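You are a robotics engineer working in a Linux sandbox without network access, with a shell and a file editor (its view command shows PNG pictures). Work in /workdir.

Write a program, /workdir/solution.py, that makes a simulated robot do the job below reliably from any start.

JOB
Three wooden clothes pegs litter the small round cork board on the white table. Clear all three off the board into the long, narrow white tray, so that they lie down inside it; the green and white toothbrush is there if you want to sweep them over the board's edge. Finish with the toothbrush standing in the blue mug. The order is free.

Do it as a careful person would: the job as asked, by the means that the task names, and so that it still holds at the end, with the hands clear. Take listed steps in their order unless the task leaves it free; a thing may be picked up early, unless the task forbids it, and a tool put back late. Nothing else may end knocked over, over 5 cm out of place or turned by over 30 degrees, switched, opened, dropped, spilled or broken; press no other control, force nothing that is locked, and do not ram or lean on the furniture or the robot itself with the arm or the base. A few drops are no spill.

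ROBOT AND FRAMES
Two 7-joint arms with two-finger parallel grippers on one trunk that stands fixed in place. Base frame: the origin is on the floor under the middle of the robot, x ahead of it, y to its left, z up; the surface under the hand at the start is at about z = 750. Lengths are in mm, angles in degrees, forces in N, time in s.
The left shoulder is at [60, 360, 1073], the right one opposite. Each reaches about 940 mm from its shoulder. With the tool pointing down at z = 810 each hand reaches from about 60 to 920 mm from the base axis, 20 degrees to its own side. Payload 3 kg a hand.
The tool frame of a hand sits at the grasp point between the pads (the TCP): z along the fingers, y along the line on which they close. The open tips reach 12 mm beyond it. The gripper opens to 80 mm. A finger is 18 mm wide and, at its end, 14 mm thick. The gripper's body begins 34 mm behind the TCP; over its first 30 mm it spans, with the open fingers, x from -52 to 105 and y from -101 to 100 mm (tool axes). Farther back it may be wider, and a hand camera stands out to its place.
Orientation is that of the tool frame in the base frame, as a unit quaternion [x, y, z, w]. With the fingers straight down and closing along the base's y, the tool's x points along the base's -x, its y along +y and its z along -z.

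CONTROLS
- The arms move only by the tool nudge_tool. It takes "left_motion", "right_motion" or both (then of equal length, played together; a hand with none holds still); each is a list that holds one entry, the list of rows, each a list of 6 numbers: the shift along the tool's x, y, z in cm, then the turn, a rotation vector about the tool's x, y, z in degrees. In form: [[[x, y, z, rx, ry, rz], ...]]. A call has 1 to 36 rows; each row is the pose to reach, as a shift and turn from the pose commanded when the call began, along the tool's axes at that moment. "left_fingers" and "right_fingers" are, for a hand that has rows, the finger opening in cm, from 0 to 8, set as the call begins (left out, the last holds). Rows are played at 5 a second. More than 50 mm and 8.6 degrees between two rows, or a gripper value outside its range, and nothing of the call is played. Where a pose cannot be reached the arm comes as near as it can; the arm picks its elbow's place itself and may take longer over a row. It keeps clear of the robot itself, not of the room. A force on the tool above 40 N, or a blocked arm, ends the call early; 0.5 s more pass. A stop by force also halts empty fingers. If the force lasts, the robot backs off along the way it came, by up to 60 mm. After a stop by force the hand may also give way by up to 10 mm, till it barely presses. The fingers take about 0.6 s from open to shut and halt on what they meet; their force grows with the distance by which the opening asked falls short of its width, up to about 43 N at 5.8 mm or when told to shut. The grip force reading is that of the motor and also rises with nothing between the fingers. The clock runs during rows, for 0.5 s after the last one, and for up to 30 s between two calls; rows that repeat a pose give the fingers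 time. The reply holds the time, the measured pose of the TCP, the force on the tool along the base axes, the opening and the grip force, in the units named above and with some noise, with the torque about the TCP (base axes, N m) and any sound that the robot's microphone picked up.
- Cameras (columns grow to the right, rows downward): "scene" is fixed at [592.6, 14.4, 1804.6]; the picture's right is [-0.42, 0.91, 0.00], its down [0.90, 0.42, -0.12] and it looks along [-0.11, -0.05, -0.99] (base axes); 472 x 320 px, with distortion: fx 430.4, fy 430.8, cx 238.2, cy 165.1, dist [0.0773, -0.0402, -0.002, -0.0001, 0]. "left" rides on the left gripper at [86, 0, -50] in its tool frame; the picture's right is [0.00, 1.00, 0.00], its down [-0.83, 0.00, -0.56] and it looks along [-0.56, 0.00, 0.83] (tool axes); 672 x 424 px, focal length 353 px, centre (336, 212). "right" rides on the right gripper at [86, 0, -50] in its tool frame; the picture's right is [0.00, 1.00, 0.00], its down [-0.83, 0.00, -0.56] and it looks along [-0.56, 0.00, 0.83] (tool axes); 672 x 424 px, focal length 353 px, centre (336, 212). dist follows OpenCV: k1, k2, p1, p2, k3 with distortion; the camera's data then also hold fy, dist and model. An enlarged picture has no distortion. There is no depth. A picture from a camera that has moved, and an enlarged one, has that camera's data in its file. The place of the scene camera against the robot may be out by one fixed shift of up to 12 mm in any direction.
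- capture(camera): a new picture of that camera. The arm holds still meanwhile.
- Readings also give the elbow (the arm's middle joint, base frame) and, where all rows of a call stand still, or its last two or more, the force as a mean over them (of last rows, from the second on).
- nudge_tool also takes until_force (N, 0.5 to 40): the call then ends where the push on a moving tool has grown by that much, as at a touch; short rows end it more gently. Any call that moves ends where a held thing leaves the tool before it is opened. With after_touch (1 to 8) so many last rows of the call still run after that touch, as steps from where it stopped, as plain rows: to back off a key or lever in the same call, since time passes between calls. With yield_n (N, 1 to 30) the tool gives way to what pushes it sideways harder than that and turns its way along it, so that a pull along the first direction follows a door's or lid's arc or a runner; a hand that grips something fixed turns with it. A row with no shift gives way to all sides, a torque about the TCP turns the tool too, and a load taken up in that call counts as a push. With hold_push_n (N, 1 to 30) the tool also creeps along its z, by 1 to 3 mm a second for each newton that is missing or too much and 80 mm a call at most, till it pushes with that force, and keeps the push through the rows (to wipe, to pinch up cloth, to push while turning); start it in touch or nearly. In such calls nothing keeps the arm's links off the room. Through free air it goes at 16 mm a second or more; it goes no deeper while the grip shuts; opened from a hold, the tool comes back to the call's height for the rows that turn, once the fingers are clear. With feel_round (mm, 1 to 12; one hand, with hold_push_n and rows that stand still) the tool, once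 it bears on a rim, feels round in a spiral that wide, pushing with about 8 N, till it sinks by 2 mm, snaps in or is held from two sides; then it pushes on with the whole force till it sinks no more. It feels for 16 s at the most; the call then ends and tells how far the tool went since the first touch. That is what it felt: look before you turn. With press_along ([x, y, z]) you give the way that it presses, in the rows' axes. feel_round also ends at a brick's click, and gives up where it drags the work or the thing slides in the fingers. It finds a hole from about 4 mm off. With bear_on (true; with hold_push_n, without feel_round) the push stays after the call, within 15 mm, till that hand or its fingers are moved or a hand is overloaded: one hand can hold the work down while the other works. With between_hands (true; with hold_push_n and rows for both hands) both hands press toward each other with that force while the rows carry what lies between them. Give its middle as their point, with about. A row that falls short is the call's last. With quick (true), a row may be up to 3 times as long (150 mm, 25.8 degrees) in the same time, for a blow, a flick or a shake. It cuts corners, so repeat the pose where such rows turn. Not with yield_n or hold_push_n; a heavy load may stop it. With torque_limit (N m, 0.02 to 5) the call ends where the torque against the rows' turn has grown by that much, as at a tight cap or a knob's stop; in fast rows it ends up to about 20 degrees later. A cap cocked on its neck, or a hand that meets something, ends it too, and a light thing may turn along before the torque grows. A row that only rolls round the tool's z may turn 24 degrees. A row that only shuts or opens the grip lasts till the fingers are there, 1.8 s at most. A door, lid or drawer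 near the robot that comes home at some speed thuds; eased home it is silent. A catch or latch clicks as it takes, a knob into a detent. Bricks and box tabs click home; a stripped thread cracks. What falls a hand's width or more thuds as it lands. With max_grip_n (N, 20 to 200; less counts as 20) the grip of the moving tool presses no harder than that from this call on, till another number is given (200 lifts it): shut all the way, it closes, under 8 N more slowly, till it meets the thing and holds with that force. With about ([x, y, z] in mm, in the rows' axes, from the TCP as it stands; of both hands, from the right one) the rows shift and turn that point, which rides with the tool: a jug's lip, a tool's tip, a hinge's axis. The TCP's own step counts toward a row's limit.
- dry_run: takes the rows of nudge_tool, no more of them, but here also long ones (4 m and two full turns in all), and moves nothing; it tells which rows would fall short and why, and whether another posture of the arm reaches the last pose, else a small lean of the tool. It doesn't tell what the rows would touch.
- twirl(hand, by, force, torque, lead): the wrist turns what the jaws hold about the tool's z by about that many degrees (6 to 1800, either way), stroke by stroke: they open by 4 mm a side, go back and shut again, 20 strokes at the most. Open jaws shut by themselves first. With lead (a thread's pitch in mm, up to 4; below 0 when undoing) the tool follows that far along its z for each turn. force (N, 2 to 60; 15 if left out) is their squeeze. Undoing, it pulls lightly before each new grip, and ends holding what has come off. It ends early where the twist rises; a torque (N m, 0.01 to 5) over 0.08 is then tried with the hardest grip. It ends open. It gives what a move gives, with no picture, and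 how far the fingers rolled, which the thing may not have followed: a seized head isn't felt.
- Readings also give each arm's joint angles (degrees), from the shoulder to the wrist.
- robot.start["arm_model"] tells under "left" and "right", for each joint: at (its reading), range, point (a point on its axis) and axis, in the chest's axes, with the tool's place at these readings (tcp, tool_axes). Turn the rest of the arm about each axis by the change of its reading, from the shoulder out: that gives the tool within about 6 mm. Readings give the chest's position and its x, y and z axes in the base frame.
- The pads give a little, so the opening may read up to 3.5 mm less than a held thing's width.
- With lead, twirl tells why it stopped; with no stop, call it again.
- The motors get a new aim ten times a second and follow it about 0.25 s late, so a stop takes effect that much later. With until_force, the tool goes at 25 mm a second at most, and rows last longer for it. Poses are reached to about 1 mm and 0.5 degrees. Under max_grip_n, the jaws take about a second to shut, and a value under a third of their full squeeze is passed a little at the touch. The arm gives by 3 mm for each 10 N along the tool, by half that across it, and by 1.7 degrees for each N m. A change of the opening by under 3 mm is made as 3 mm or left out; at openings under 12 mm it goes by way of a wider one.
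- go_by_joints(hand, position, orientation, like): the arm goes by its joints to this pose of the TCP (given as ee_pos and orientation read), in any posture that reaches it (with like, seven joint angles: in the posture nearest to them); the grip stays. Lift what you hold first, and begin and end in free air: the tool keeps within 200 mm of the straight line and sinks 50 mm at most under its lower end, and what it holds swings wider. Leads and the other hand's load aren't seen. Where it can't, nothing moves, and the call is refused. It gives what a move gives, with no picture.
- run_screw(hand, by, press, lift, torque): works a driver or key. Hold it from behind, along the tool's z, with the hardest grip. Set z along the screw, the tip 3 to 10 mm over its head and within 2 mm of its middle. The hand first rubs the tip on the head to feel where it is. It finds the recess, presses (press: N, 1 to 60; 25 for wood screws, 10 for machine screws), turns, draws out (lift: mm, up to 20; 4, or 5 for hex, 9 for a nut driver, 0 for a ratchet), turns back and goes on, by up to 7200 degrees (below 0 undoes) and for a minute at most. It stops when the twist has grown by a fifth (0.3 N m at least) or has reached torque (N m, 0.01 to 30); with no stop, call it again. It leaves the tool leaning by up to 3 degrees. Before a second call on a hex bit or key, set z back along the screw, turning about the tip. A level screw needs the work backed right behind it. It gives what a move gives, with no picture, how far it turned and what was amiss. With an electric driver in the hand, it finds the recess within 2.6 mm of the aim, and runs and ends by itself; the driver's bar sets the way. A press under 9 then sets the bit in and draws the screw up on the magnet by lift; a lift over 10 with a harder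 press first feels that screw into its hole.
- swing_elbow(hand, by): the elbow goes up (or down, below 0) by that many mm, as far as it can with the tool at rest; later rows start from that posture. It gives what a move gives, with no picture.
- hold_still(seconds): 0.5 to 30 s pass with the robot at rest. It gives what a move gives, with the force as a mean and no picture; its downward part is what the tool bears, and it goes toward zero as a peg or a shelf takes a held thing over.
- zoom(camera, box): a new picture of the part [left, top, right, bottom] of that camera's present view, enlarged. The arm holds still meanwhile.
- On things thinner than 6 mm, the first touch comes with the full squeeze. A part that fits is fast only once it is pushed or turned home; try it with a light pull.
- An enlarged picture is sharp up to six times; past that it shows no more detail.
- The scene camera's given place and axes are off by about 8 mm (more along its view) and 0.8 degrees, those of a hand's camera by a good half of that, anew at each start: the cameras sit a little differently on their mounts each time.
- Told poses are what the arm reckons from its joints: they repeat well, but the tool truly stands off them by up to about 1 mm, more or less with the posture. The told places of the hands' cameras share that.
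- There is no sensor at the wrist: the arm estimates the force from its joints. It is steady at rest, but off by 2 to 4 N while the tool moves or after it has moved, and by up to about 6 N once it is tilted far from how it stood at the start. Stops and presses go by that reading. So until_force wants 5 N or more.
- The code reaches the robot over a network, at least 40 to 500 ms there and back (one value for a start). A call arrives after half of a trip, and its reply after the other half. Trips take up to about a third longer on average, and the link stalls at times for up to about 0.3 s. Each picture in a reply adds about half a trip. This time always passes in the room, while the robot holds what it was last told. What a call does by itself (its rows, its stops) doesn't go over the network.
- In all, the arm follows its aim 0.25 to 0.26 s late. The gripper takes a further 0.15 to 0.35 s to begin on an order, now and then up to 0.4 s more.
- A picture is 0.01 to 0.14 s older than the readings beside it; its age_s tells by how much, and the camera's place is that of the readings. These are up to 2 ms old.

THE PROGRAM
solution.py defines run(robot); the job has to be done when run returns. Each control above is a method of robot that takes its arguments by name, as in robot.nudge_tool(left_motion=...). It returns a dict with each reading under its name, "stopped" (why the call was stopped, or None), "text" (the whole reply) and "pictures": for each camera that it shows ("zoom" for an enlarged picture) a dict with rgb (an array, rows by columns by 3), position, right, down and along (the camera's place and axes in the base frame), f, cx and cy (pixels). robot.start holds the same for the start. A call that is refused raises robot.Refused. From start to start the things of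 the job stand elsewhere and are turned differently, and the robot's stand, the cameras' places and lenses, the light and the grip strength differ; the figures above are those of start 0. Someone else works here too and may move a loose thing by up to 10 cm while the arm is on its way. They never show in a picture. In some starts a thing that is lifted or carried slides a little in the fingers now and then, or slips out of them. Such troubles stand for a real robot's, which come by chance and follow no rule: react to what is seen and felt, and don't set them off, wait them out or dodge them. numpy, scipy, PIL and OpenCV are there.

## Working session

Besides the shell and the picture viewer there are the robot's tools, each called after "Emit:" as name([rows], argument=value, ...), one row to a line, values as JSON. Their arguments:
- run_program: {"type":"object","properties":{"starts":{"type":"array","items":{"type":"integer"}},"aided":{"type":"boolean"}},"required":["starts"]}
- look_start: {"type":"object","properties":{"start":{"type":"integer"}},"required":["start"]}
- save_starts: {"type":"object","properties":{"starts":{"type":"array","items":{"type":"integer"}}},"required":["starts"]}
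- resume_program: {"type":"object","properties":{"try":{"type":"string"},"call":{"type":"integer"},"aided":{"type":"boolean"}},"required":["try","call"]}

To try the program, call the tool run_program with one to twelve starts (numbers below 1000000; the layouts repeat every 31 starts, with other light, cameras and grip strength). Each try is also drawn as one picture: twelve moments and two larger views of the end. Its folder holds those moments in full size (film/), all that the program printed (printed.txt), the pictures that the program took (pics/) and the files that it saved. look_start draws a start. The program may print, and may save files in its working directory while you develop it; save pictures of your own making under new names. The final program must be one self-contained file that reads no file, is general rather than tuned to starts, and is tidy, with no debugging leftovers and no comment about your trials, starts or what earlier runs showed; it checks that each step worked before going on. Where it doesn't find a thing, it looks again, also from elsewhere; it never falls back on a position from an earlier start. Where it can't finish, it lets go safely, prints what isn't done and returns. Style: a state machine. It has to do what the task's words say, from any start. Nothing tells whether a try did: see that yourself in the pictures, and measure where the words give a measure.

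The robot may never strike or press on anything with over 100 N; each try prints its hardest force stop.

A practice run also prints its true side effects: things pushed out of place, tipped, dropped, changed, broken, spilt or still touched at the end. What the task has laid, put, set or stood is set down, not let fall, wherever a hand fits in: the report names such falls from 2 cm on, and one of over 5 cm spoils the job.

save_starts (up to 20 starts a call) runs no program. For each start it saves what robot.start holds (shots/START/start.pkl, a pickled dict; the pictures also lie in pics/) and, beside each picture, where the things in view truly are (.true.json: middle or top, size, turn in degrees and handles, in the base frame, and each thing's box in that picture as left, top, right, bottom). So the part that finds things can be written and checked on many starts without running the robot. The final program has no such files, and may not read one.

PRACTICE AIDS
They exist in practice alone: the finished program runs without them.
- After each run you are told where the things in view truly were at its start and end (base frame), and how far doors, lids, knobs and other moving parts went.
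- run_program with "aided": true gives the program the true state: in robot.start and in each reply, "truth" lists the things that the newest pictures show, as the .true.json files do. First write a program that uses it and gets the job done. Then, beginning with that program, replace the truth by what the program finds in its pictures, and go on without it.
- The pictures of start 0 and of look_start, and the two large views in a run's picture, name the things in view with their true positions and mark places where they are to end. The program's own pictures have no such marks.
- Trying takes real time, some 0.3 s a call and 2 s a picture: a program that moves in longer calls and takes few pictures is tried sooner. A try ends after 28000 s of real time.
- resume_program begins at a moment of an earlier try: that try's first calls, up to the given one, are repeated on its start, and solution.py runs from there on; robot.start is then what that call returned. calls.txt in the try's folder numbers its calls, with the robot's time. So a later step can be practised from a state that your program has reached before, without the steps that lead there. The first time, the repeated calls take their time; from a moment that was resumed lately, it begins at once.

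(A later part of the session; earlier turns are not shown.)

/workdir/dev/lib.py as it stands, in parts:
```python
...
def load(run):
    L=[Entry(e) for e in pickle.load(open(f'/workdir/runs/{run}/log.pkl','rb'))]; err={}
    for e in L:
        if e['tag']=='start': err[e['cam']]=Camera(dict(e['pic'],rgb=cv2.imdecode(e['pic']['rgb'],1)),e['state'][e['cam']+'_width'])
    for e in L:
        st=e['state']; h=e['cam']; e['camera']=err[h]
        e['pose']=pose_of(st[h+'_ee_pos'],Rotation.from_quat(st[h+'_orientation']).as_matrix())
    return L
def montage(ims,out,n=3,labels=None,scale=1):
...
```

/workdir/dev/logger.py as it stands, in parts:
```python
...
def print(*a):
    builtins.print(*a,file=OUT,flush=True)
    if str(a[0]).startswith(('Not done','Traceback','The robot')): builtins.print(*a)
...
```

```bash
cd /workdir/runs; cat 011_start20/trace.txt | cut -c1-260; echo; cat 011_start32/trace.txt | cut -c1-260; echo; cat 011_start23/trace.txt | cut -c1-260
```

```text
  0     0s SURVEY -> CHOOSE_TASK left [480, 340, 1180, 0, 0, 0] w79.9 cpu 2.7 by [[600, -1130], [665, -256], [669, -398], [1037, 402], [887, 402]] front 348.0 mug [672, -142, -6] tray [621, 174, 53] brush [418, 51, 754, 145, 0]
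 21    32s LOOK_AT_PEGS -> PICK_PEG left [692, 146, 924, -37, 25, 0] w79.9 cpu 2.7 tray [621, 173, 53] 0[-87, -21, 784, -1, 0] 0[-87, 7, 784, -1, 0] 0[-86, 34, 784, -1, 0] (90, 0, 0, 0) fall 0
 27    40s PICK_PEG -> PLACE_PEG left [542, 124, 793, -38, 0, 0] w71.8 cpu 0.1 
 33    52s PLACE_PEG -> CHOOSE_TASK left [616, 198, 812, -37, 0, 0] w77.7 cpu 0.1 
 40    69s LOOK_AT_PEGS -> PICK_PEG left [584, 101, 922, -37, 25, 0] w77.7 cpu 2.7 tray [621, 172, 53] 0[19, 19, 758, 0, 0] 0[-88, -21, 784, -1, 0] 0[-87, 7, 784, -1, 0] (90, 0, 0, 0) fall 0
 46    76s PICK_PEG -> PLACE_PEG left [563, 106, 792, -38, 0, 0] w71.8 cpu 0.1 
 52    88s PLACE_PEG -> CHOOSE_TASK left [629, 189, 810, -37, 0, 0] w77.7 cpu 0.1 
 59   105s LOOK_AT_PEGS -> PICK_PEG left [585, 100, 923, -37, 25, 0] w77.7 cpu 2.7 tray [621, 173, 53] 0[18, 2, 758, 0, 0] 0[18, 20, 758, 0, 0] 0[-89, -21, 784, -1, 0] (90, 0, 0, 0) fall 9
 65   112s PICK_PEG -> PLACE_PEG left [585, 89, 793, -37, 0, 0] w71.8 cpu 0.1 
 71   124s PLACE_PEG -> CHOOSE_TASK left [639, 177, 821, -36, 0, 0] w77.7 cpu 0.1 
 78   138s LOOK_AT_PEGS -> CHOOSE_TASK left [584, 100, 923, -37, 25, 0] w77.7 cpu 2.4 tray [620, 173, 53] 0[18, 19, 758, 0, 0] 0[18, 2, 758, 0, 0] 0[15, -12, 758, 0, 0]
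 84   145s LOOK_AT_BRUSH -> CHOOSE_GRASP right [400, 82, 949, 47, 5, 0] w79.9 cpu 0.4 brush [420, 48, 754, 145, 0] done False
 91   158s CHOOSE_GRASP -> PICK_BRUSH right [400, 82, 949, 47, 5, 0] w79.9 cpu 0.6 plan_brush [400, 62, 766, 145, 28, 0]
 91   158s PICK_BRUSH -> LOOK_AT_MUG right [400, 61, 791, 144, 28, 0] w8.1 cpu 0.1 
100   176s LOOK_AT_MUG -> CARRY_BRUSH right [640, -53, 1000, 225, 0, 0] w8.5 cpu 0.8 mug [672, -143, -6] held [16, -1, 21, -27]
103   182s CARRY_BRUSH -> STAND_BRUSH right [654, -162, 978, 225, -37, 0] w8.5 cpu 0.5 mug [672, -143, -6] held [17, -1, 21, -27]
106   187s STAND_BRUSH -> CHECK_MUG right [684, -134, 927, 225, -36, 0] w26.3 cpu 0.1 
113   204s CHECK_MUG -> CHOOSE_TASK left [478, 341, 1179, 0, 0, 0] w77.7 cpu 3.2 brush [654, -162, 844, -135, 64] done False
116   222s LOOK_AT_BRUSH -> CHOOSE_GRASP right [625, -116, 1089, 19, 5, 0] w79.9 cpu 0.4 brush [658, -153, 835, -148, 63] done False
122   229s CHOOSE_GRASP -> CHOOSE_TASK left [478, 341, 1179, 0, 0, 0] w77.7 cpu 0.6 plan_brush 
123   233s LOOK_AT_BRUSH -> CHOOSE_GRASP right [630, -109, 1081, 19, 5, 0] w79.9 cpu 0.4 brush [658, -153, 835, -147, 63] done False
129   241s CHOOSE_GRASP -> CHOOSE_TASK left [478, 341, 1179, 0, 0, 0] w77.7 cpu 0.6 plan_brush 
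130   245s LOOK_AT_BRUSH -> CHOOSE_GRASP right [631, -108, 1081, 19, 5, 0] w79.9 cpu 0.4 brush [658, -152, 835, -148, 62] done False
136   254s CHOOSE_GRASP -> CHOOSE_TASK left [478, 341, 1179, 0, 0, 0] w77.7 cpu 0.5 plan_brush 
137   258s LOOK_AT_BRUSH -> CHOOSE_GRASP right [630, -108, 1080, 19, 5, 0] w79.9 cpu 0.4 brush [657, -153, 839, -148, 62] done False
143   266s CHOOSE_GRASP -> CHOOSE_TASK left [478, 341, 1179, 0, 0, 0] w77.7 cpu 0.6 plan_brush 
144   270s LOOK_AT_BRUSH -> CHOOSE_GRASP right [628, -110, 1086, 19, 5, 0] w79.9 cpu 0.4 brush [658, -152, 838, -147, 63] done False
150   278s CHOOSE_GRASP -> CHOOSE_TASK left [478, 341, 1179, 0, 0, 0] w77.7 cpu 0.6 plan_brush 
151   282s LOOK_AT_BRUSH -> CHOOSE_GRASP right [630, -107, 1084, 19, 5, 0] w79.9 cpu 0.4 brush [658, -151, 835, -148, 63] done False
157   291s CHOOSE_GRASP -> CHOOSE_TASK left [478, 341, 1179, 0, 0, 0] w77.7 cpu 0.6 plan_brush 
158   295s LOOK_AT_BRUSH -> CHOOSE_GRASP right [629, -106, 1080, 19, 5, 0] w79.9 cpu 0.4 brush [659, -153, 833, -148, 63] done False
164   303s CHOOSE_GRASP -> CHOOSE_TASK left [478, 341, 1179, 0, 0, 0] w77.7 cpu 0.5 plan_brush 
165   307s LOOK_AT_BRUSH -> CHOOSE_GRASP right [631, -108, 1080, 19, 5, 0] w79.9 cpu 0.4 brush [659, -152, 833, -147, 63] done False
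171   314s CHOOSE_GRASP -> CHOOSE_TASK left [478, 341, 1179, 0, 0, 0] w77.7 cpu 0.5 plan_brush 
172   318s LOOK_AT_BRUSH -> CHOOSE_GRASP right [630, -108, 1079, 19, 5, 0] w79.9 cpu 0.4 brush [656, -152, 842, -147, 63] done False
178   326s CHOOSE_GRASP -> CHOOSE_TASK left [478, 341, 1179, 0, 0, 0] w77.7 cpu 0.5 plan_brush 
179   330s LOOK_AT_BRUSH -> CHOOSE_GRASP right [628, -107, 1087, 19, 5, 0] w79.9 cpu 0.4 brush [656, -152, 843, -148, 63] done False
185   337s CHOOSE_GRASP -> CHOOSE_TASK left [478, 341, 1179, 0, 0, 0] w77.7 cpu 0.5 plan_brush 
186   341s LOOK_AT_BRUSH -> CHOOSE_GRASP right [627, -107, 1089, 19, 5, 0] w79.9 cpu 0.4 brush [663, -152, 824, -147, 63] done False
192   349s CHOOSE_GRASP -> CHOOSE_TASK left [478, 341, 1179, 0, 0, 0] w77.7 cpu 0.5 plan_brush 
193   352s LOOK_AT_BRUSH -> CHOOSE_GRASP right [634, -107, 1069, 19, 5, 0] w79.9 cpu 0.4 brush [662, -153, 826, -147, 63] done False
199   361s CHOOSE_GRASP -> CHOOSE_TASK left [478, 341, 1179, 0, 0, 0] w77.7 cpu 0.5 plan_brush 
200   365s LOOK_AT_BRUSH -> CHOOSE_GRASP right [633, -108, 1071, 19, 5, 0] w79.9 cpu 0.4 brush [661, -152, 828, -148, 63] done False
206   374s CHOOSE_GRASP -> CHOOSE_TASK left [478, 341, 1179, 0, 0, 0] w77.7 cpu 0.6 plan_brush 
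Not done: the toothbrush was not seen standing in the mug.
207   378s FINISH -> None left [478, 341, 1179, 0, 0, 0] w77.7 cpu 0.0 

  0     0s SURVEY -> CHOOSE_TASK left [480, 340, 1180, 0, 0, 0] w79.9 cpu 2.8 by [[600, -1132], [609, -217], [618, -358], [991, 400], [841, 400]] front 296.0 mug [655, 19, 86] tray [549, 98, 268] brush [434, -136, 754, -41, 0]
 21    24s LOOK_AT_PEGS -> PICK_PEG left [571, 77, 922, -2, 25, 0] w79.9 cpu 2.7 tray [550, 99, 268] 0[-87, -21, 784, -1, 0] 0[-86, 34, 784, -1, 0] 0[-86, 6, 784, -1, 0] (90, 0, 0, 0) fall 0
 27    32s PICK_PEG -> PLACE_PEG left [587, 184, 793, -3, 0, 0] w71.3 cpu 0.1 
 33    42s PLACE_PEG -> CHOOSE_TASK left [569, 81, 809, -1, 0, 0] w77.2 cpu 0.1 
 40    57s LOOK_AT_PEGS -> PICK_PEG left [634, 176, 923, -2, 25, 0] w79.9 cpu 2.7 tray [550, 99, 268] 0[18, 20, 758, 1, 0] 0[-88, -22, 784, -1, 0] 0[-87, 6, 784, -1, 0] (90, 0, 0, 0) fall 0
 46    62s PICK_PEG -> PLACE_PEG left [560, 186, 792, -3, 0, 0] w71.3 cpu 0.1 
 52    71s PLACE_PEG -> CHOOSE_TASK left [553, 77, 810, 0, 0, 0] w77.2 cpu 0.1 
 59    85s LOOK_AT_PEGS -> PICK_PEG left [636, 175, 922, -3, 25, 0] w79.9 cpu 2.8 tray [550, 99, 269] 0[19, 20, 758, 0, 0] 0[23, 4, 758, 1, 0] 0[-88, -20, 784, -1, 0] (90, 0, 0, 0) fall 8
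 65    90s PICK_PEG -> PLACE_PEG left [532, 187, 792, -3, 0, 0] w71.3 cpu 0.1 
 71   100s PLACE_PEG -> CHOOSE_TASK left [540, 85, 821, -2, 0, 0] w77.2 cpu 0.0 
 78   111s LOOK_AT_PEGS -> CHOOSE_TASK left [635, 177, 923, -2, 25, 0] w79.9 cpu 2.2 tray [551, 99, 268] 0[19, 19, 758, 1, 0] 0[15, -11, 758, 0, 0] 0[22, 4, 758, 1, 0]
 84   116s LOOK_AT_BRUSH -> CHOOSE_GRASP left [352, -114, 948, -53, 5, 0] w79.9 cpu 0.5 brush [435, -135, 754, -41, 0] done False
 90   125s CHOOSE_GRASP -> PICK_BRUSH right [480, -340, 1180, 0, -1, 0] w79.9 cpu 0.5 plan_shift [427, -129, 763, 139, 0, 0]
 91   129s PICK_BRUSH -> LAY_BRUSH right [427, -128, 788, 139, 0, 0] w11.6 cpu 0.1 
100   146s LAY_BRUSH -> CHOOSE_TASK right [354, -31, 809, 120, 0, 0] w39.6 cpu 0.2 brush [358, -40, 755, -60, 0] done False
106   156s LOOK_AT_BRUSH -> CHOOSE_GRASP left [321, -70, 945, -53, 25, 0] w79.9 cpu 0.4 brush [358, -40, 754, -60, 0] done False
113   167s CHOOSE_GRASP -> PICK_BRUSH left [321, -70, 945, -53, 25, 0] w79.9 cpu 0.4 plan_brush [370, -61, 766, -60, 28, 0]
113   167s PICK_BRUSH -> LOOK_AT_MUG left [370, -59, 791, -60, 28, 0] w7.9 cpu 0.1 
122   179s LOOK_AT_MUG -> CARRY_BRUSH left [749, 12, 1002, -120, 0, 1] w7.9 cpu 0.6 mug [657, 20, 87] held [16, 0, 21, -28]
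125   184s CARRY_BRUSH -> STAND_BRUSH left [644, -1, 982, -120, -42, -1] w7.9 cpu 0.4 mug [657, 20, 87] held [16, 0, 21, -28]
128   188s STAND_BRUSH -> CHECK_MUG left [668, 39, 924, -120, -42, 0] w25.7 cpu 0.1 
135   203s CHECK_MUG -> CHOOSE_TASK left [587, 2, 1039, -29, 5, 0] w79.9 cpu 0.6 brush [676, -581, 789, -73, 23] done False
141   211s LOOK_AT_BRUSH -> CHOOSE_TASK right [480, -41, 1150, 0, 30, 0] w79.9 cpu 1.2 brush [645, 4, 831, -142, 63] done False
161   235s LOOK_AT_BRUSH -> CHOOSE_TASK left [581, -8, 1012, -31, 5, 0] w79.9 cpu 0.4 brush [689, -592, 754, 89, 0] done False
168   244s LOOK_AT_BRUSH -> CHOOSE_TASK right [480, -41, 1150, 0, 30, 0] w79.9 cpu 1.2 brush [578, -170, 897, 60, -87] done False
188   267s LOOK_AT_BRUSH -> CHOOSE_TASK right [479, -420, 1168, 0, -10, 0] w79.9 cpu 1.8 brush [641, 9, 835, 164, 57] done False
215   296s LOOK_AT_BRUSH -> CHOOSE_GRASP left [578, -10, 1017, -31, 5, 0] w79.9 cpu 0.5 brush [646, 6, 834, -142, 70] done False
222   305s CHOOSE_GRASP -> PICK_BRUSH left [578, -10, 1017, -31, 5, 0] w79.9 cpu 0.4 plan_brush [640, 1, 869, -142, 28, 0]
222   305s PICK_BRUSH -> CHOOSE_TASK left [640, 2, 929, -142, 28, 0] w39.9 cpu 0.1 
225   311s LOOK_AT_BRUSH -> CHOOSE_TASK left [682, 49, 1015, -31, 5, 0] w79.9 cpu 0.5 brush [684, -602, 754, 94, 0] done False
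231   319s LOOK_AT_BRUSH -> CHOOSE_TASK right [481, -40, 1150, 0, 30, 0] w79.9 cpu 1.2 brush [575, -172, 902, 102, -85] done False
251   344s LOOK_AT_BRUSH -> CHOOSE_TASK right [481, -419, 1170, 0, -10, 0] w79.9 cpu 1.8 brush [573, -199, 1015, 289, 98] done False
278   377s LOOK_AT_BRUSH -> CHOOSE_GRASP right [566, -151, 1193, 17, 5, 0] w79.9 cpu 0.6 brush [570, -201, 1020, 343, 99] done False
285   385s CHOOSE_GRASP -> PICK_BRUSH right [479, -339, 1180, 0, 0, 0] w79.9 cpu 0.4 plan_brush [565, -200, 1056, -17, 28, 0]
286   387s PICK_BRUSH -> CHOOSE_TASK right [565, -199, 1098, -19, 28, 0] w39.9 cpu 0.1 
297   402s LOOK_AT_BRUSH -> CHOOSE_GRASP right [565, -152, 1199, 17, 5, 0] w79.9 cpu 0.6 brush [579, -205, 952, 528, -100] done False
304   410s CHOOSE_GRASP -> CHOOSE_TASK left [478, 341, 1180, 0, 0, 0] w79.9 cpu 0.6 plan_brush [565, -200, 1056, -17, 28, 0]
305   413s LOOK_AT_BRUSH -> CHOOSE_GRASP right [635, -135, 1157, 17, 25, 0] w79.9 cpu 0.5 brush [566, -202, 1030, 710, 96] done False
311   419s CHOOSE_GRASP -> PICK_BRUSH right [480, -340, 1179, 0, 0, 0] w79.9 cpu 0.5 plan_brush [563, -202, 1066, -10, 28, 0]
312   424s PICK_BRUSH -> CHOOSE_TASK right [562, -200, 1108, -10, 28, 0] w39.9 cpu 0.1 
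323   439s LOOK_AT_BRUSH -> CHOOSE_GRASP right [560, -152, 1208, 17, 5, 0] w79.9 cpu 0.8 brush [578, -204, 955, 892, -100] done False
330   449s CHOOSE_GRASP -> CHOOSE_TASK right [480, -340, 1180, 0, 0, 0] w79.9 cpu 0.6 plan_brush [563, -202, 1066, -10, 28, 0]
Not done: the toothbrush was not seen standing in the mug.
331   453s FINISH -> None right [480, -340, 1180, 0, 0, 0] w79.9 cpu 0.0 

  0     0s SURVEY -> CHOOSE_TASK left [479, 340, 1180, 0, 0, 0] w80.1 cpu 2.6 by [[600, -1132], [565, -201], [568, -342], [945, 400], [795, 400]] front 250.0 mug [609, 113, 70] tray [498, 218, 270] brush [294, 130, 754, -60, 0]
 21    25s LOOK_AT_PEGS -> PICK_PEG left [520, 198, 922, 1, 25, 0] w80.1 cpu 2.7 tray [499, 218, 270] 0[-87, -22, 784, -1, 0] 0[-86, 6, 784, -1, 0] 0[-86, 34, 784, -1, 0] (90, 0, 0, 0) fall 0
 27    31s PICK_PEG -> PLACE_PEG left [533, 304, 793, 0, 0, 0] w71.5 cpu 0.1 
 33    40s PLACE_PEG -> CHOOSE_TASK left [518, 200, 812, 0, 0, 0] w77.4 cpu 0.1 
 40    54s LOOK_AT_PEGS -> PICK_PEG left [580, 298, 923, 1, 25, 0] w77.4 cpu 2.6 tray [499, 218, 271] 0[17, 20, 758, 0, 0] 0[-90, -21, 784, 0, 0] 0[-90, 6, 784, 0, 0] (90, 0, 0, 0) fall 0
 46    58s PICK_PEG -> PLACE_PEG left [504, 308, 793, 1, 0, 0] w71.5 cpu 0.1 
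 52    68s PLACE_PEG -> CHOOSE_TASK left [503, 196, 812, 1, 0, 0] w77.4 cpu 0.1 
 59    82s LOOK_AT_PEGS -> PICK_PEG left [580, 300, 922, 1, 25, 0] w77.4 cpu 2.7 tray [499, 218, 271] 0[21, 4, 758, 0, 0] 0[17, 20, 758, 0, 0] 0[-90, -22, 784, 0, 0] (90, 0, 0, 0) fall 0
 65    87s PICK_PEG -> PLACE_PEG left [476, 309, 792, 1, 0, 0] w71.5 cpu 0.1 
 71    96s PLACE_PEG -> CHOOSE_TASK left [487, 208, 809, 1, 0, 0] w77.4 cpu 0.0 
 78   110s LOOK_AT_PEGS -> CHOOSE_TASK left [579, 300, 922, 0, 25, 0] w77.4 cpu 2.2 tray [498, 218, 271] 0[9, -10, 758, 0, 0] 0[21, 5, 758, 0, 0] 0[17, 20, 758, -1, 0]
 84   114s LOOK_AT_BRUSH -> CHOOSE_GRASP left [263, 97, 944, -44, 25, 0] w77.4 cpu 0.3 brush [295, 129, 754, -60, 0] done False
 90   122s CHOOSE_GRASP -> PICK_BRUSH left [263, 97, 944, -44, 25, 0] w77.4 cpu 0.4 plan_brush [307, 108, 766, -60, 28, 0]
 90   122s PICK_BRUSH -> LOOK_AT_MUG left [307, 108, 792, -60, 28, 0] w8.4 cpu 0.1 
 99   133s LOOK_AT_MUG -> CARRY_BRUSH left [680, 174, 1001, -75, 0, 0] w8.4 cpu 0.6 mug [609, 113, 70] held [18, 0, 21, -26]
102   139s CARRY_BRUSH -> STAND_BRUSH left [616, 88, 981, -75, -44, 0] w8.1 cpu 0.4 mug [609, 113, 70] held [18, 0, 21, -25]
105   142s STAND_BRUSH -> CHECK_MUG left [603, 136, 924, -75, -44, 0] w26.2 cpu 0.1 
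112   157s CHECK_MUG -> CHOOSE_TASK left [541, 88, 1039, -24, 5, 0] w79.6 cpu 0.6 brush [615, 89, 845, -79, 80] done True
118   164s FINISH -> None left [481, 341, 1181, 0, 0, 0] w79.6 cpu 0.0 
```

View /workdir/runs/011_start61/film.png

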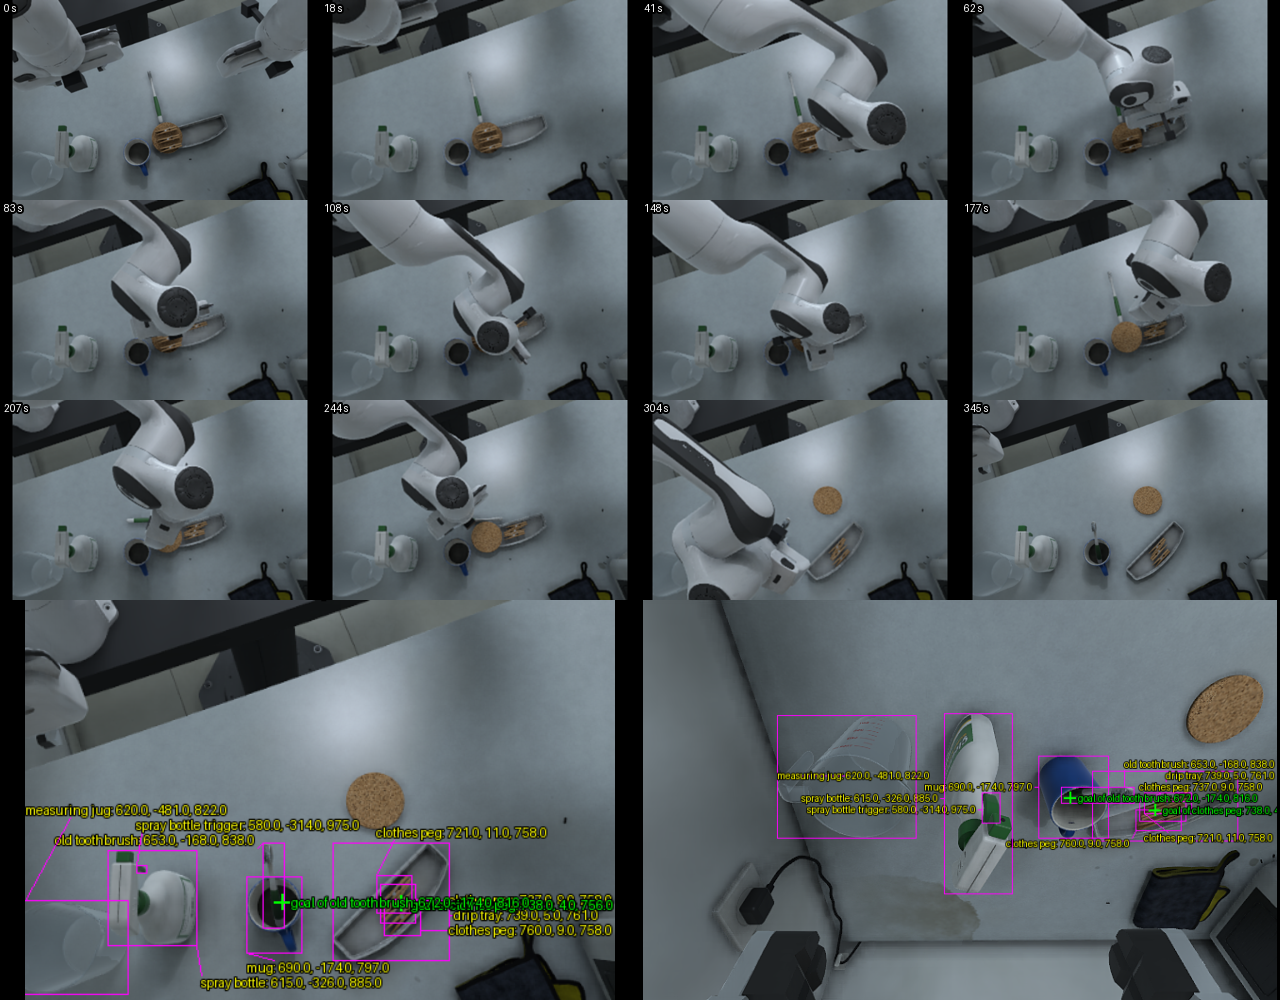

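```bash
cd /workdir/dev; cat > m61.py <<'E'
from lib import *
L=load('011_start61')
for i,e in enumerate(L): print(i,e['n'],e['tag'],e['cam'],np.round(e['pose']))
sel=[e for e in L if 106<=e['n']<=150]
montage([e['view'].rgb*1.3 for e in sel][:9],'m.png',3,[f"{e['n']} {e['tag']}" for e in sel][:9],0.8)
E
python m61.py; sed -n 124,142p ../runs/011_start61/calls.txt | cut -c1-250
```

```text
0 0 start right [ 498. -214. 1118.    0.    0.    0.]
1 0 start left [ 602.  152. 1100.   -0.    0.    0.]
2 4 SURVEY left [ 420.  200. 1170.   -0.   22.   -0.]
3 7 SURVEY left [ 480.  140. 1170.    0.   -8.    0.]
4 10 SURVEY left [ 480.  420. 1170.    0.  -10.   -0.]
5 14 SURVEY right [ 421. -200. 1169.   -0.   22.   -0.]
6 17 SURVEY right [ 479. -139. 1170.   -0.   -8.    0.]
7 20 SURVEY right [ 482. -419. 1170.    0.  -10.    0.]
8 23 LOOK_AT_PEGS right [629. -60. 928.  -5.   5.  -0.]
9 26 LOOK_AT_PEGS right [697.  36. 930.  -5.   5.   0.]
10 30 PICK_PEG right [636. -66. 850. 174.  28.   0.]
11 44 LOOK_AT_PEGS right [697.  35. 930.  -4.   5.  -0.]
12 47 LOOK_AT_PEGS right [630. -60. 929.  -5.   5.   0.]
13 50 PICK_PEG right [694. -21. 850.  85.  15.   0.]
14 65 LOOK_AT_PEGS right [696.  35. 930.  -5.   5.  -0.]
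15 68 LOOK_AT_PEGS right [628. -60. 929.  -4.   5.   0.]
16 71 PICK_PEG right [658. -85. 850.  82.  15.   0.]
17 84 LOOK_AT_PEGS right [694.  35. 930.  -5.   5.   0.]
18 87 LOOK_AT_PEGS right [627. -61. 930.  -5.   5.  -0.]
19 90 LOOK_AT_BRUSH right [566. -93. 944.  33.  24.   0.]
20 93 LOOK_AT_BRUSH right [561.  23. 944.  33.  25.   0.]
21 96 PICK_BRUSH right [486. -55. 826. 172.  28.   0.]
22 109 CHECK_MUG right [ 605. -140. 1039.   17.    5.    0.]
23 112 CHECK_MUG right [ 691. -218. 1039.   17.    5.    0.]
24 115 LOOK_AT_PEGS right [627. -61. 930.  -4.   5.  -0.]
25 118 LOOK_AT_PEGS right [694.  36. 930.  -4.   5.  -0.]
26 121 LOOK_AT_BRUSH right [626. -23. 944.  26.  25.   0.]
27 124 LOOK_AT_BRUSH right [ 616. -140.  945.   26.   25.   -0.]
28 128 PICK_BRUSH right [ 570. -126.  822.   21.    0.   -0.]
29 143 LOOK_AT_BRUSH right [396.  48. 945.  45.  25.  -0.]
30 146 LOOK_AT_BRUSH right [510.  18. 944.  45.  25.   0.]
31 149 PICK_BRUSH right [460.   0. 827.  -0.  28.  -0.]
32 158 LOOK_AT_MUG right [ 677.  -82. 1000.  -30.    0.    0.]
33 162 CARRY_BRUSH right [ 644. -167.  976.  166.  -40.   -0.]
34 166 STAND_BRUSH right [ 644. -166.  871.  165.  -40.    0.]
35 173 CHECK_MUG right [ 692. -218. 1039.   17.    5.    0.]
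36 176 CHECK_MUG right [ 605. -140. 1039.   17.    5.    0.]
124 232.4 s capture
125 237.1 s nudge_tool
126 242.3 s nudge_tool
127 243.6 s hold_still
128 244.0 s capture
129 245.3 s nudge_tool
130 246.9 s nudge_tool
131 250.2 s nudge_tool
132 251.1 s nudge_tool
133 253.4 s nudge_tool
134 254.8 s nudge_tool
135 257.7 s nudge_tool
136 259.5 s nudge_tool
137 262.5 s nudge_tool
138 263.6 s nudge_tool
139 265.5 s nudge_tool
140 268.1 s nudge_tool
141 271.2 s nudge_tool
142 272.5 s hold_still
```

View /workdir/view/m.png

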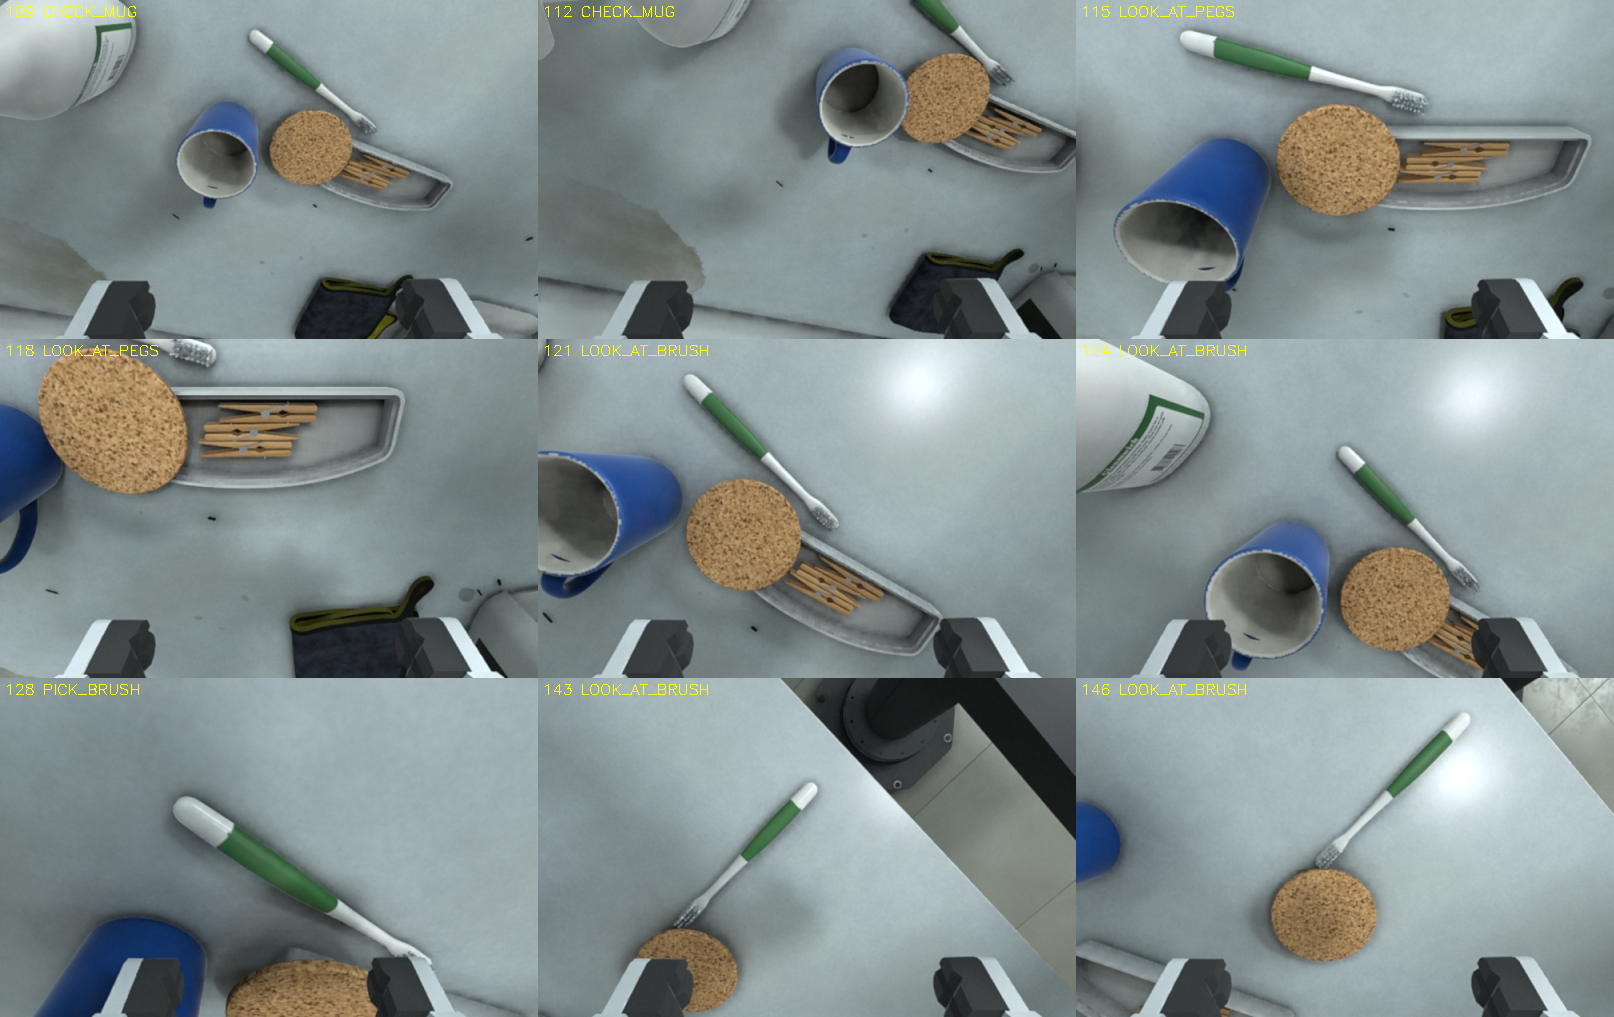

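```bash
cd /workdir/dev; cat > m32.py <<'E'
from lib import *
ims=[];lab=[]
for run,lo,hi in (('011_start32',135,141),('011_start23',112,119),('011_start20',110,122)):
    L=load(run)
    for e in L:
        if lo<e['n']<=hi: ims.append(e['view'].rgb*1.2); lab.append(f"{run} {e['n']} {e['tag']}")
montage(ims,'m.png',3,lab,0.8)
E
python m32.py; sed -n 106,118p ../runs/011_start20/calls.txt | cut -c1-250
```

```text
106 187.5 s capture
107 192.9 s nudge_tool
108 195.9 s nudge_tool
109 197.3 s hold_still
110 197.7 s capture
111 199.0 s nudge_tool
112 200.8 s nudge_tool
113 204.5 s nudge_tool
114 212.2 s nudge_tool
115 218.5 s nudge_tool
116 222.4 s nudge_tool
117 224.6 s nudge_tool
118 225.9 s hold_still
```

View /workdir/view/m.png

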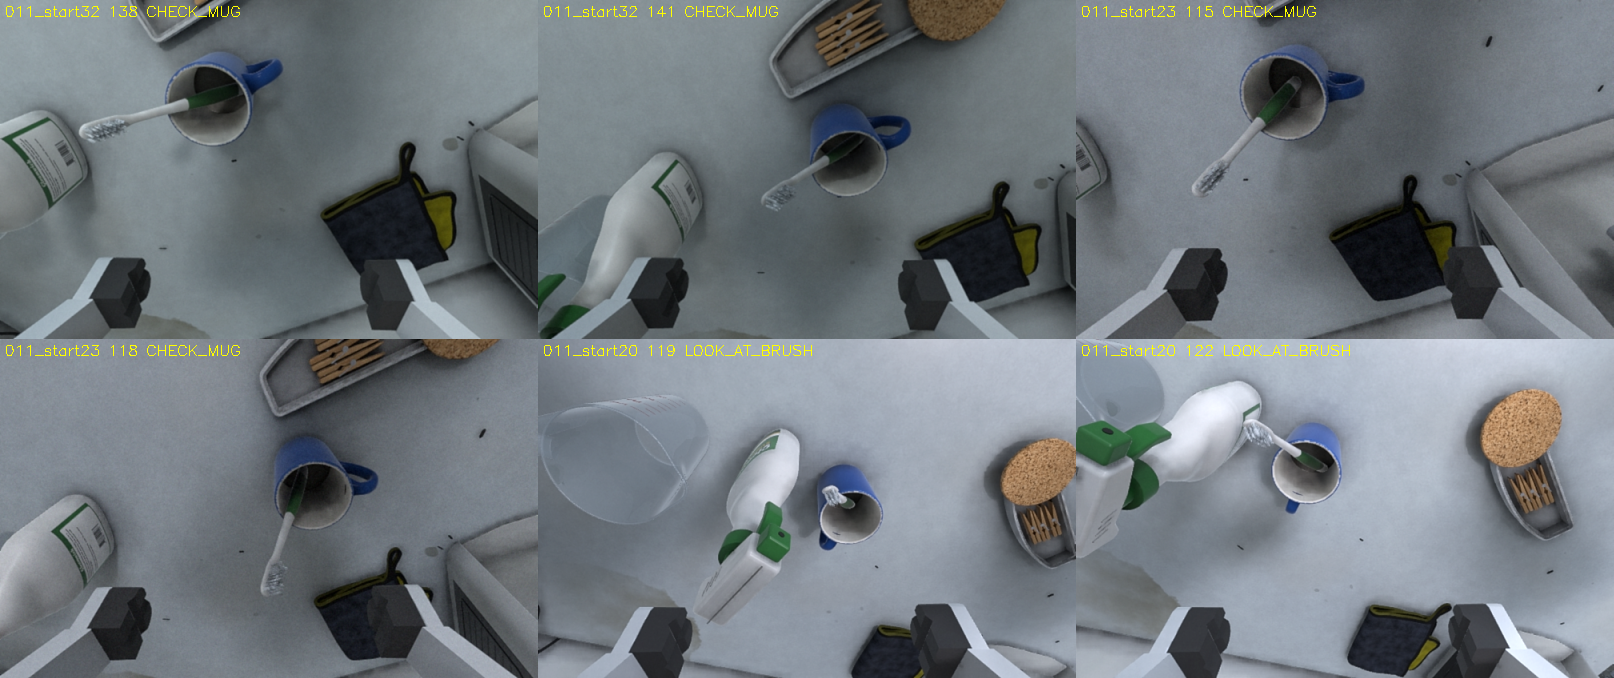

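```bash
cd /workdir/runs; ls | tr '\n' ' '; echo; grep -H -B2 -A4 "held thing left" */trace.txt */printed.txt | cut -c1-230
```

```text
003_start0 004_start18 004_start2 004_start28 005_start10 005_start26 006_start3 006_start30 007_start0 007_start1 007_start13 007_start15 007_start16 007_start17 007_start19 007_start2 007_start28 007_start4 007_start5 007_start6 008_start6 009_start0 010_start1 010_start11 010_start12 010_start14 010_start3 010_start7 010_start8 010_start9 011_start20 011_start21 011_start22 011_start23 011_start24 011_start25 011_start27 011_start29 011_start32 011_start34 011_start43 011_start61 
007_start17/trace.txt- 67   123s LOOK_AT_PEGS -> CHOOSE_ARM right [538, -96, 930, -44, 5, 0] w78.4 cpu 0.1
007_start17/trace.txt- 72   132s CHOOSE_ARM -> PICK_BRUSH left [399, 380, 1200, 0, -1, 0] w80.0 cpu 0.8
007_start17/trace.txt:  !! call 80 PICK_BRUSH stopped in row 2 (left hand): the held thing left the tool; the commanded pose is now the measured one [393.8, -301.2, 780.3] [-1.1, 0.0, -0.4] 0.0
007_start17/trace.txt- 73   135s PICK_BRUSH -> PICK_BRUSH left [394, -301, 817, 2, 18, 0] w44.6 cpu 0.9
007_start17/trace.txt-   held centre [24.2  0.4 14.9] handle [58.8  0.9 31.3] nominal [[19.9, 0.0, 17.6], [56.0, 0.0, 29.4]]
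007_start17/trace.txt- 83   156s PICK_BRUSH -> STAND_BRUSH left [394, -301, 781, 2, 18, 0] w8.3 cpu 0.6
007_start17/trace.txt-   held centre [24.7 -0.4 15. ] handle [58.7  0.6 30.9] nominal [[19.9, 0.0, 17.6], [56.0, 0.0, 29.4]]
--
007_start4/trace.txt- 62    99s LOOK_AT_PEGS -> CHOOSE_ARM right [520, 46, 923, 118, 25, 0] w77.5 cpu 0.1
007_start4/trace.txt- 66   102s CHOOSE_ARM -> PICK_BRUSH right [399, -379, 1201, 0, 0, 0] w77.5 cpu 0.4
007_start4/trace.txt:  !! call 79 PICK_BRUSH stopped in row 2 (right hand): the held thing left the tool; the commanded pose is now the measured one [478.0, -379.9, 780.7] [-0.3, -0.5, -3.1] 0.0
007_start4/trace.txt- 67   107s PICK_BRUSH -> PICK_BRUSH right [477, -379, 816, 75, 28, 0] w68.4 cpu 0.7
007_start4/trace.txt-   held centre [19.1 -0.5 19.2] handle [50.7 -2.1 40.6] nominal [[16.2, 0.0, 21.3], [49.7, 0.0, 39.2]]
007_start4/trace.txt- 82   139s PICK_BRUSH -> STAND_BRUSH right [472, -374, 781, 61, 28, 0] w8.0 cpu 0.9
007_start4/trace.txt-   held centre [20.2 -0.3 19.8] handle [51.5 -2.2 40.7] nominal [[16.2, 0.0, 21.3], [49.7, 0.0, 39.2]]
--
010_start1/trace.txt-353   550s CHOOSE_GRASP -> PICK_BRUSH right [479, -341, 1180, 0, 0, 0] w79.7 cpu 0.8 plan_brush [371, -20, 766, -60, 28, 0]
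010_start1/trace.txt-354   553s PICK_BRUSH -> LOOK_AT_MUG right [371, -20, 791, -60, 28, 0] w8.6 cpu 0.1 
010_start1/trace.txt:  !! call 364 LOOK_AT_MUG stopped in row 9 (right hand): the held thing left the tool; the commanded pose is now the measured one [433.8, -20.4, 856.8] [0.3, -0.3, 0.8] 0.0
010_start1/trace.txt-363   567s LOOK_AT_MUG -> CHECK_MUG right [434, -20, 902, -13, 19, 0] w25.9 cpu 0.7 mug [657, 21, 87] held [16, 0, 21, -28]
010_start1/trace.txt-366   574s CHECK_MUG -> CHOOSE_TASK right [637, 67, 1039, 33, 5, 0] w80.0 cpu 0.4 brush [412, -15, 754, -13, 0] done False
010_start1/trace.txt-372   580s LOOK_AT_PEGS -> CHOOSE_TASK right [582, 181, 930, -2, 5, 0] w80.0 cpu 3.2 tray [550, 100, 268] 0[11, -12, 758, 1, 0] 0[17, 18, 758, 0, 0] 0[13, 3, 758, -1, 0]
010_start1/trace.txt-378   589s LOOK_AT_BRUSH -> CHOOSE_GRASP left [372, -58, 943, -47, 25, 0] w80.0 cpu 0.4 brush [408, -10, 754, -28, 0] done False
--
010_start8/trace.txt- 91   123s CHOOSE_GRASP -> PICK_BRUSH right [356, -171, 945, 25, 25, 0] w80.0 cpu 1.0 plan_brush [309, -167, 766, 88, 28, 0]
010_start8/trace.txt- 91   123s PICK_BRUSH -> LOOK_AT_MUG right [310, -167, 791, 88, 28, 0] w8.2 cpu 0.1 
010_start8/trace.txt:  !! call 101 LOOK_AT_MUG stopped in row 6 (right hand): the held thing left the tool; the commanded pose is now the measured one [427.8, -131.2, 852.3] [-0.8, 0.0, 0.5] 0.0
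010_start8/trace.txt-100   136s LOOK_AT_MUG -> CHECK_MUG right [427, -131, 898, 111, 20, 0] w26.0 cpu 0.7 mug [652, -114, 44] held [16, 0, 21, -28]
010_start8/trace.txt-103   143s CHECK_MUG -> CHOOSE_TASK right [678, -159, 1040, 22, 5, 0] w79.8 cpu 0.4 brush [436, -152, 754, 111, 0] done False
010_start8/trace.txt-109   150s LOOK_AT_PEGS -> CHOOSE_TASK right [614, 151, 930, 5, 5, 0] w79.8 cpu 2.1 tray [595, 129, 95] 0[18, 18, 758, 0, 0] 0[11, -13, 758, 0, 0] 0[15, 2, 758, 0, 0]
010_start8/trace.txt-115   156s LOOK_AT_BRUSH -> CHOOSE_GRASP right [417, -234, 948, 27, 5, 0] w79.8 cpu 0.4 brush [401, -154, 754, 99, 0] done False
--
010_start9/trace.txt- 95   133s CHOOSE_GRASP -> PICK_BRUSH right [436, -135, 943, 24, 25, 0] w80.0 cpu 0.4 plan_brush [350, -205, 766, 172, 28, 0]
010_start9/trace.txt- 95   133s PICK_BRUSH -> LOOK_AT_MUG right [350, -206, 792, 172, 28, 0] w8.1 cpu 0.1 
010_start9/trace.txt:  !! call 105 LOOK_AT_MUG stopped in row 13 (right hand): the held thing left the tool; the commanded pose is now the measured one [481.4, -223.3, 935.1] [-0.7, -0.2, -0.5] 0.0
010_start9/trace.txt-104   148s LOOK_AT_MUG -> CHECK_MUG right [481, -224, 980, 105, 9, 0] w26.0 cpu 0.3 mug [635, -215, 114] held [16, 0, 21, -28]
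010_start9/trace.txt-107   155s CHECK_MUG -> CHOOSE_TASK right [630, -166, 1039, 14, 5, 0] w79.6 cpu 0.4 brush [487, -242, 754, 105, 0] done False
010_start9/trace.txt-113   163s LOOK_AT_PEGS -> CHOOSE_TASK right [661, 34, 923, -39, 25, 0] w79.6 cpu 2.0 tray [550, 21, 231] 0[19, 19, 758, 1, 0] 0[33, -10, 758, 8, 0] 0[23, 5, 758, 2, 0]
010_start9/trace.txt-119   170s LOOK_AT_BRUSH -> CHOOSE_GRASP right [576, -286, 944, 14, 25, 0] w79.6 cpu 0.4 brush [461, -199, 754, 109, 0] done False
--
011_start61/trace.txt- 93   179s CHOOSE_GRASP -> PICK_BRUSH right [561, 23, 944, 33, 25, 0] w79.9 cpu 0.5 plan_brush [487, -55, 766, 172, 28, 0]
011_start61/trace.txt- 93   179s PICK_BRUSH -> LOOK_AT_MUG right [487, -54, 790, 173, 28, 0] w8.3 cpu 0.1 
011_start61/trace.txt:  !! call 103 LOOK_AT_MUG stopped in row 21 (right hand): the held thing left the tool; the commanded pose is now the measured one [604.2, -69.2, 919.4] [1.2, 1.1, -2.4] 0.0
011_start61/trace.txt-  !! call 103 ['heard: thud']
011_start61/trace.txt-102   197s LOOK_AT_MUG -> CHECK_MUG right [604, -69, 965, 48, 11, 0] w25.9 cpu 0.4 mug [669, -172, 2] held [16, 0, 21, -28]
011_start61/trace.txt-106   207s CHECK_MUG -> CHOOSE_TASK right [691, -218, 1039, 17, 5, 0] w79.9 cpu 0.6 brush [585, -87, 754, 71, 0] done False
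011_start61/trace.txt-112   214s LOOK_AT_PEGS -> CHOOSE_TASK right [694, 36, 930, -4, 5, 0] w79.9 cpu 2.3 tray [673, 16, 86] 0[19, 20, 758, -1, 0] 0[1, -7, 758, 0, 0] 0[7, 6, 758, -179, 0]
```

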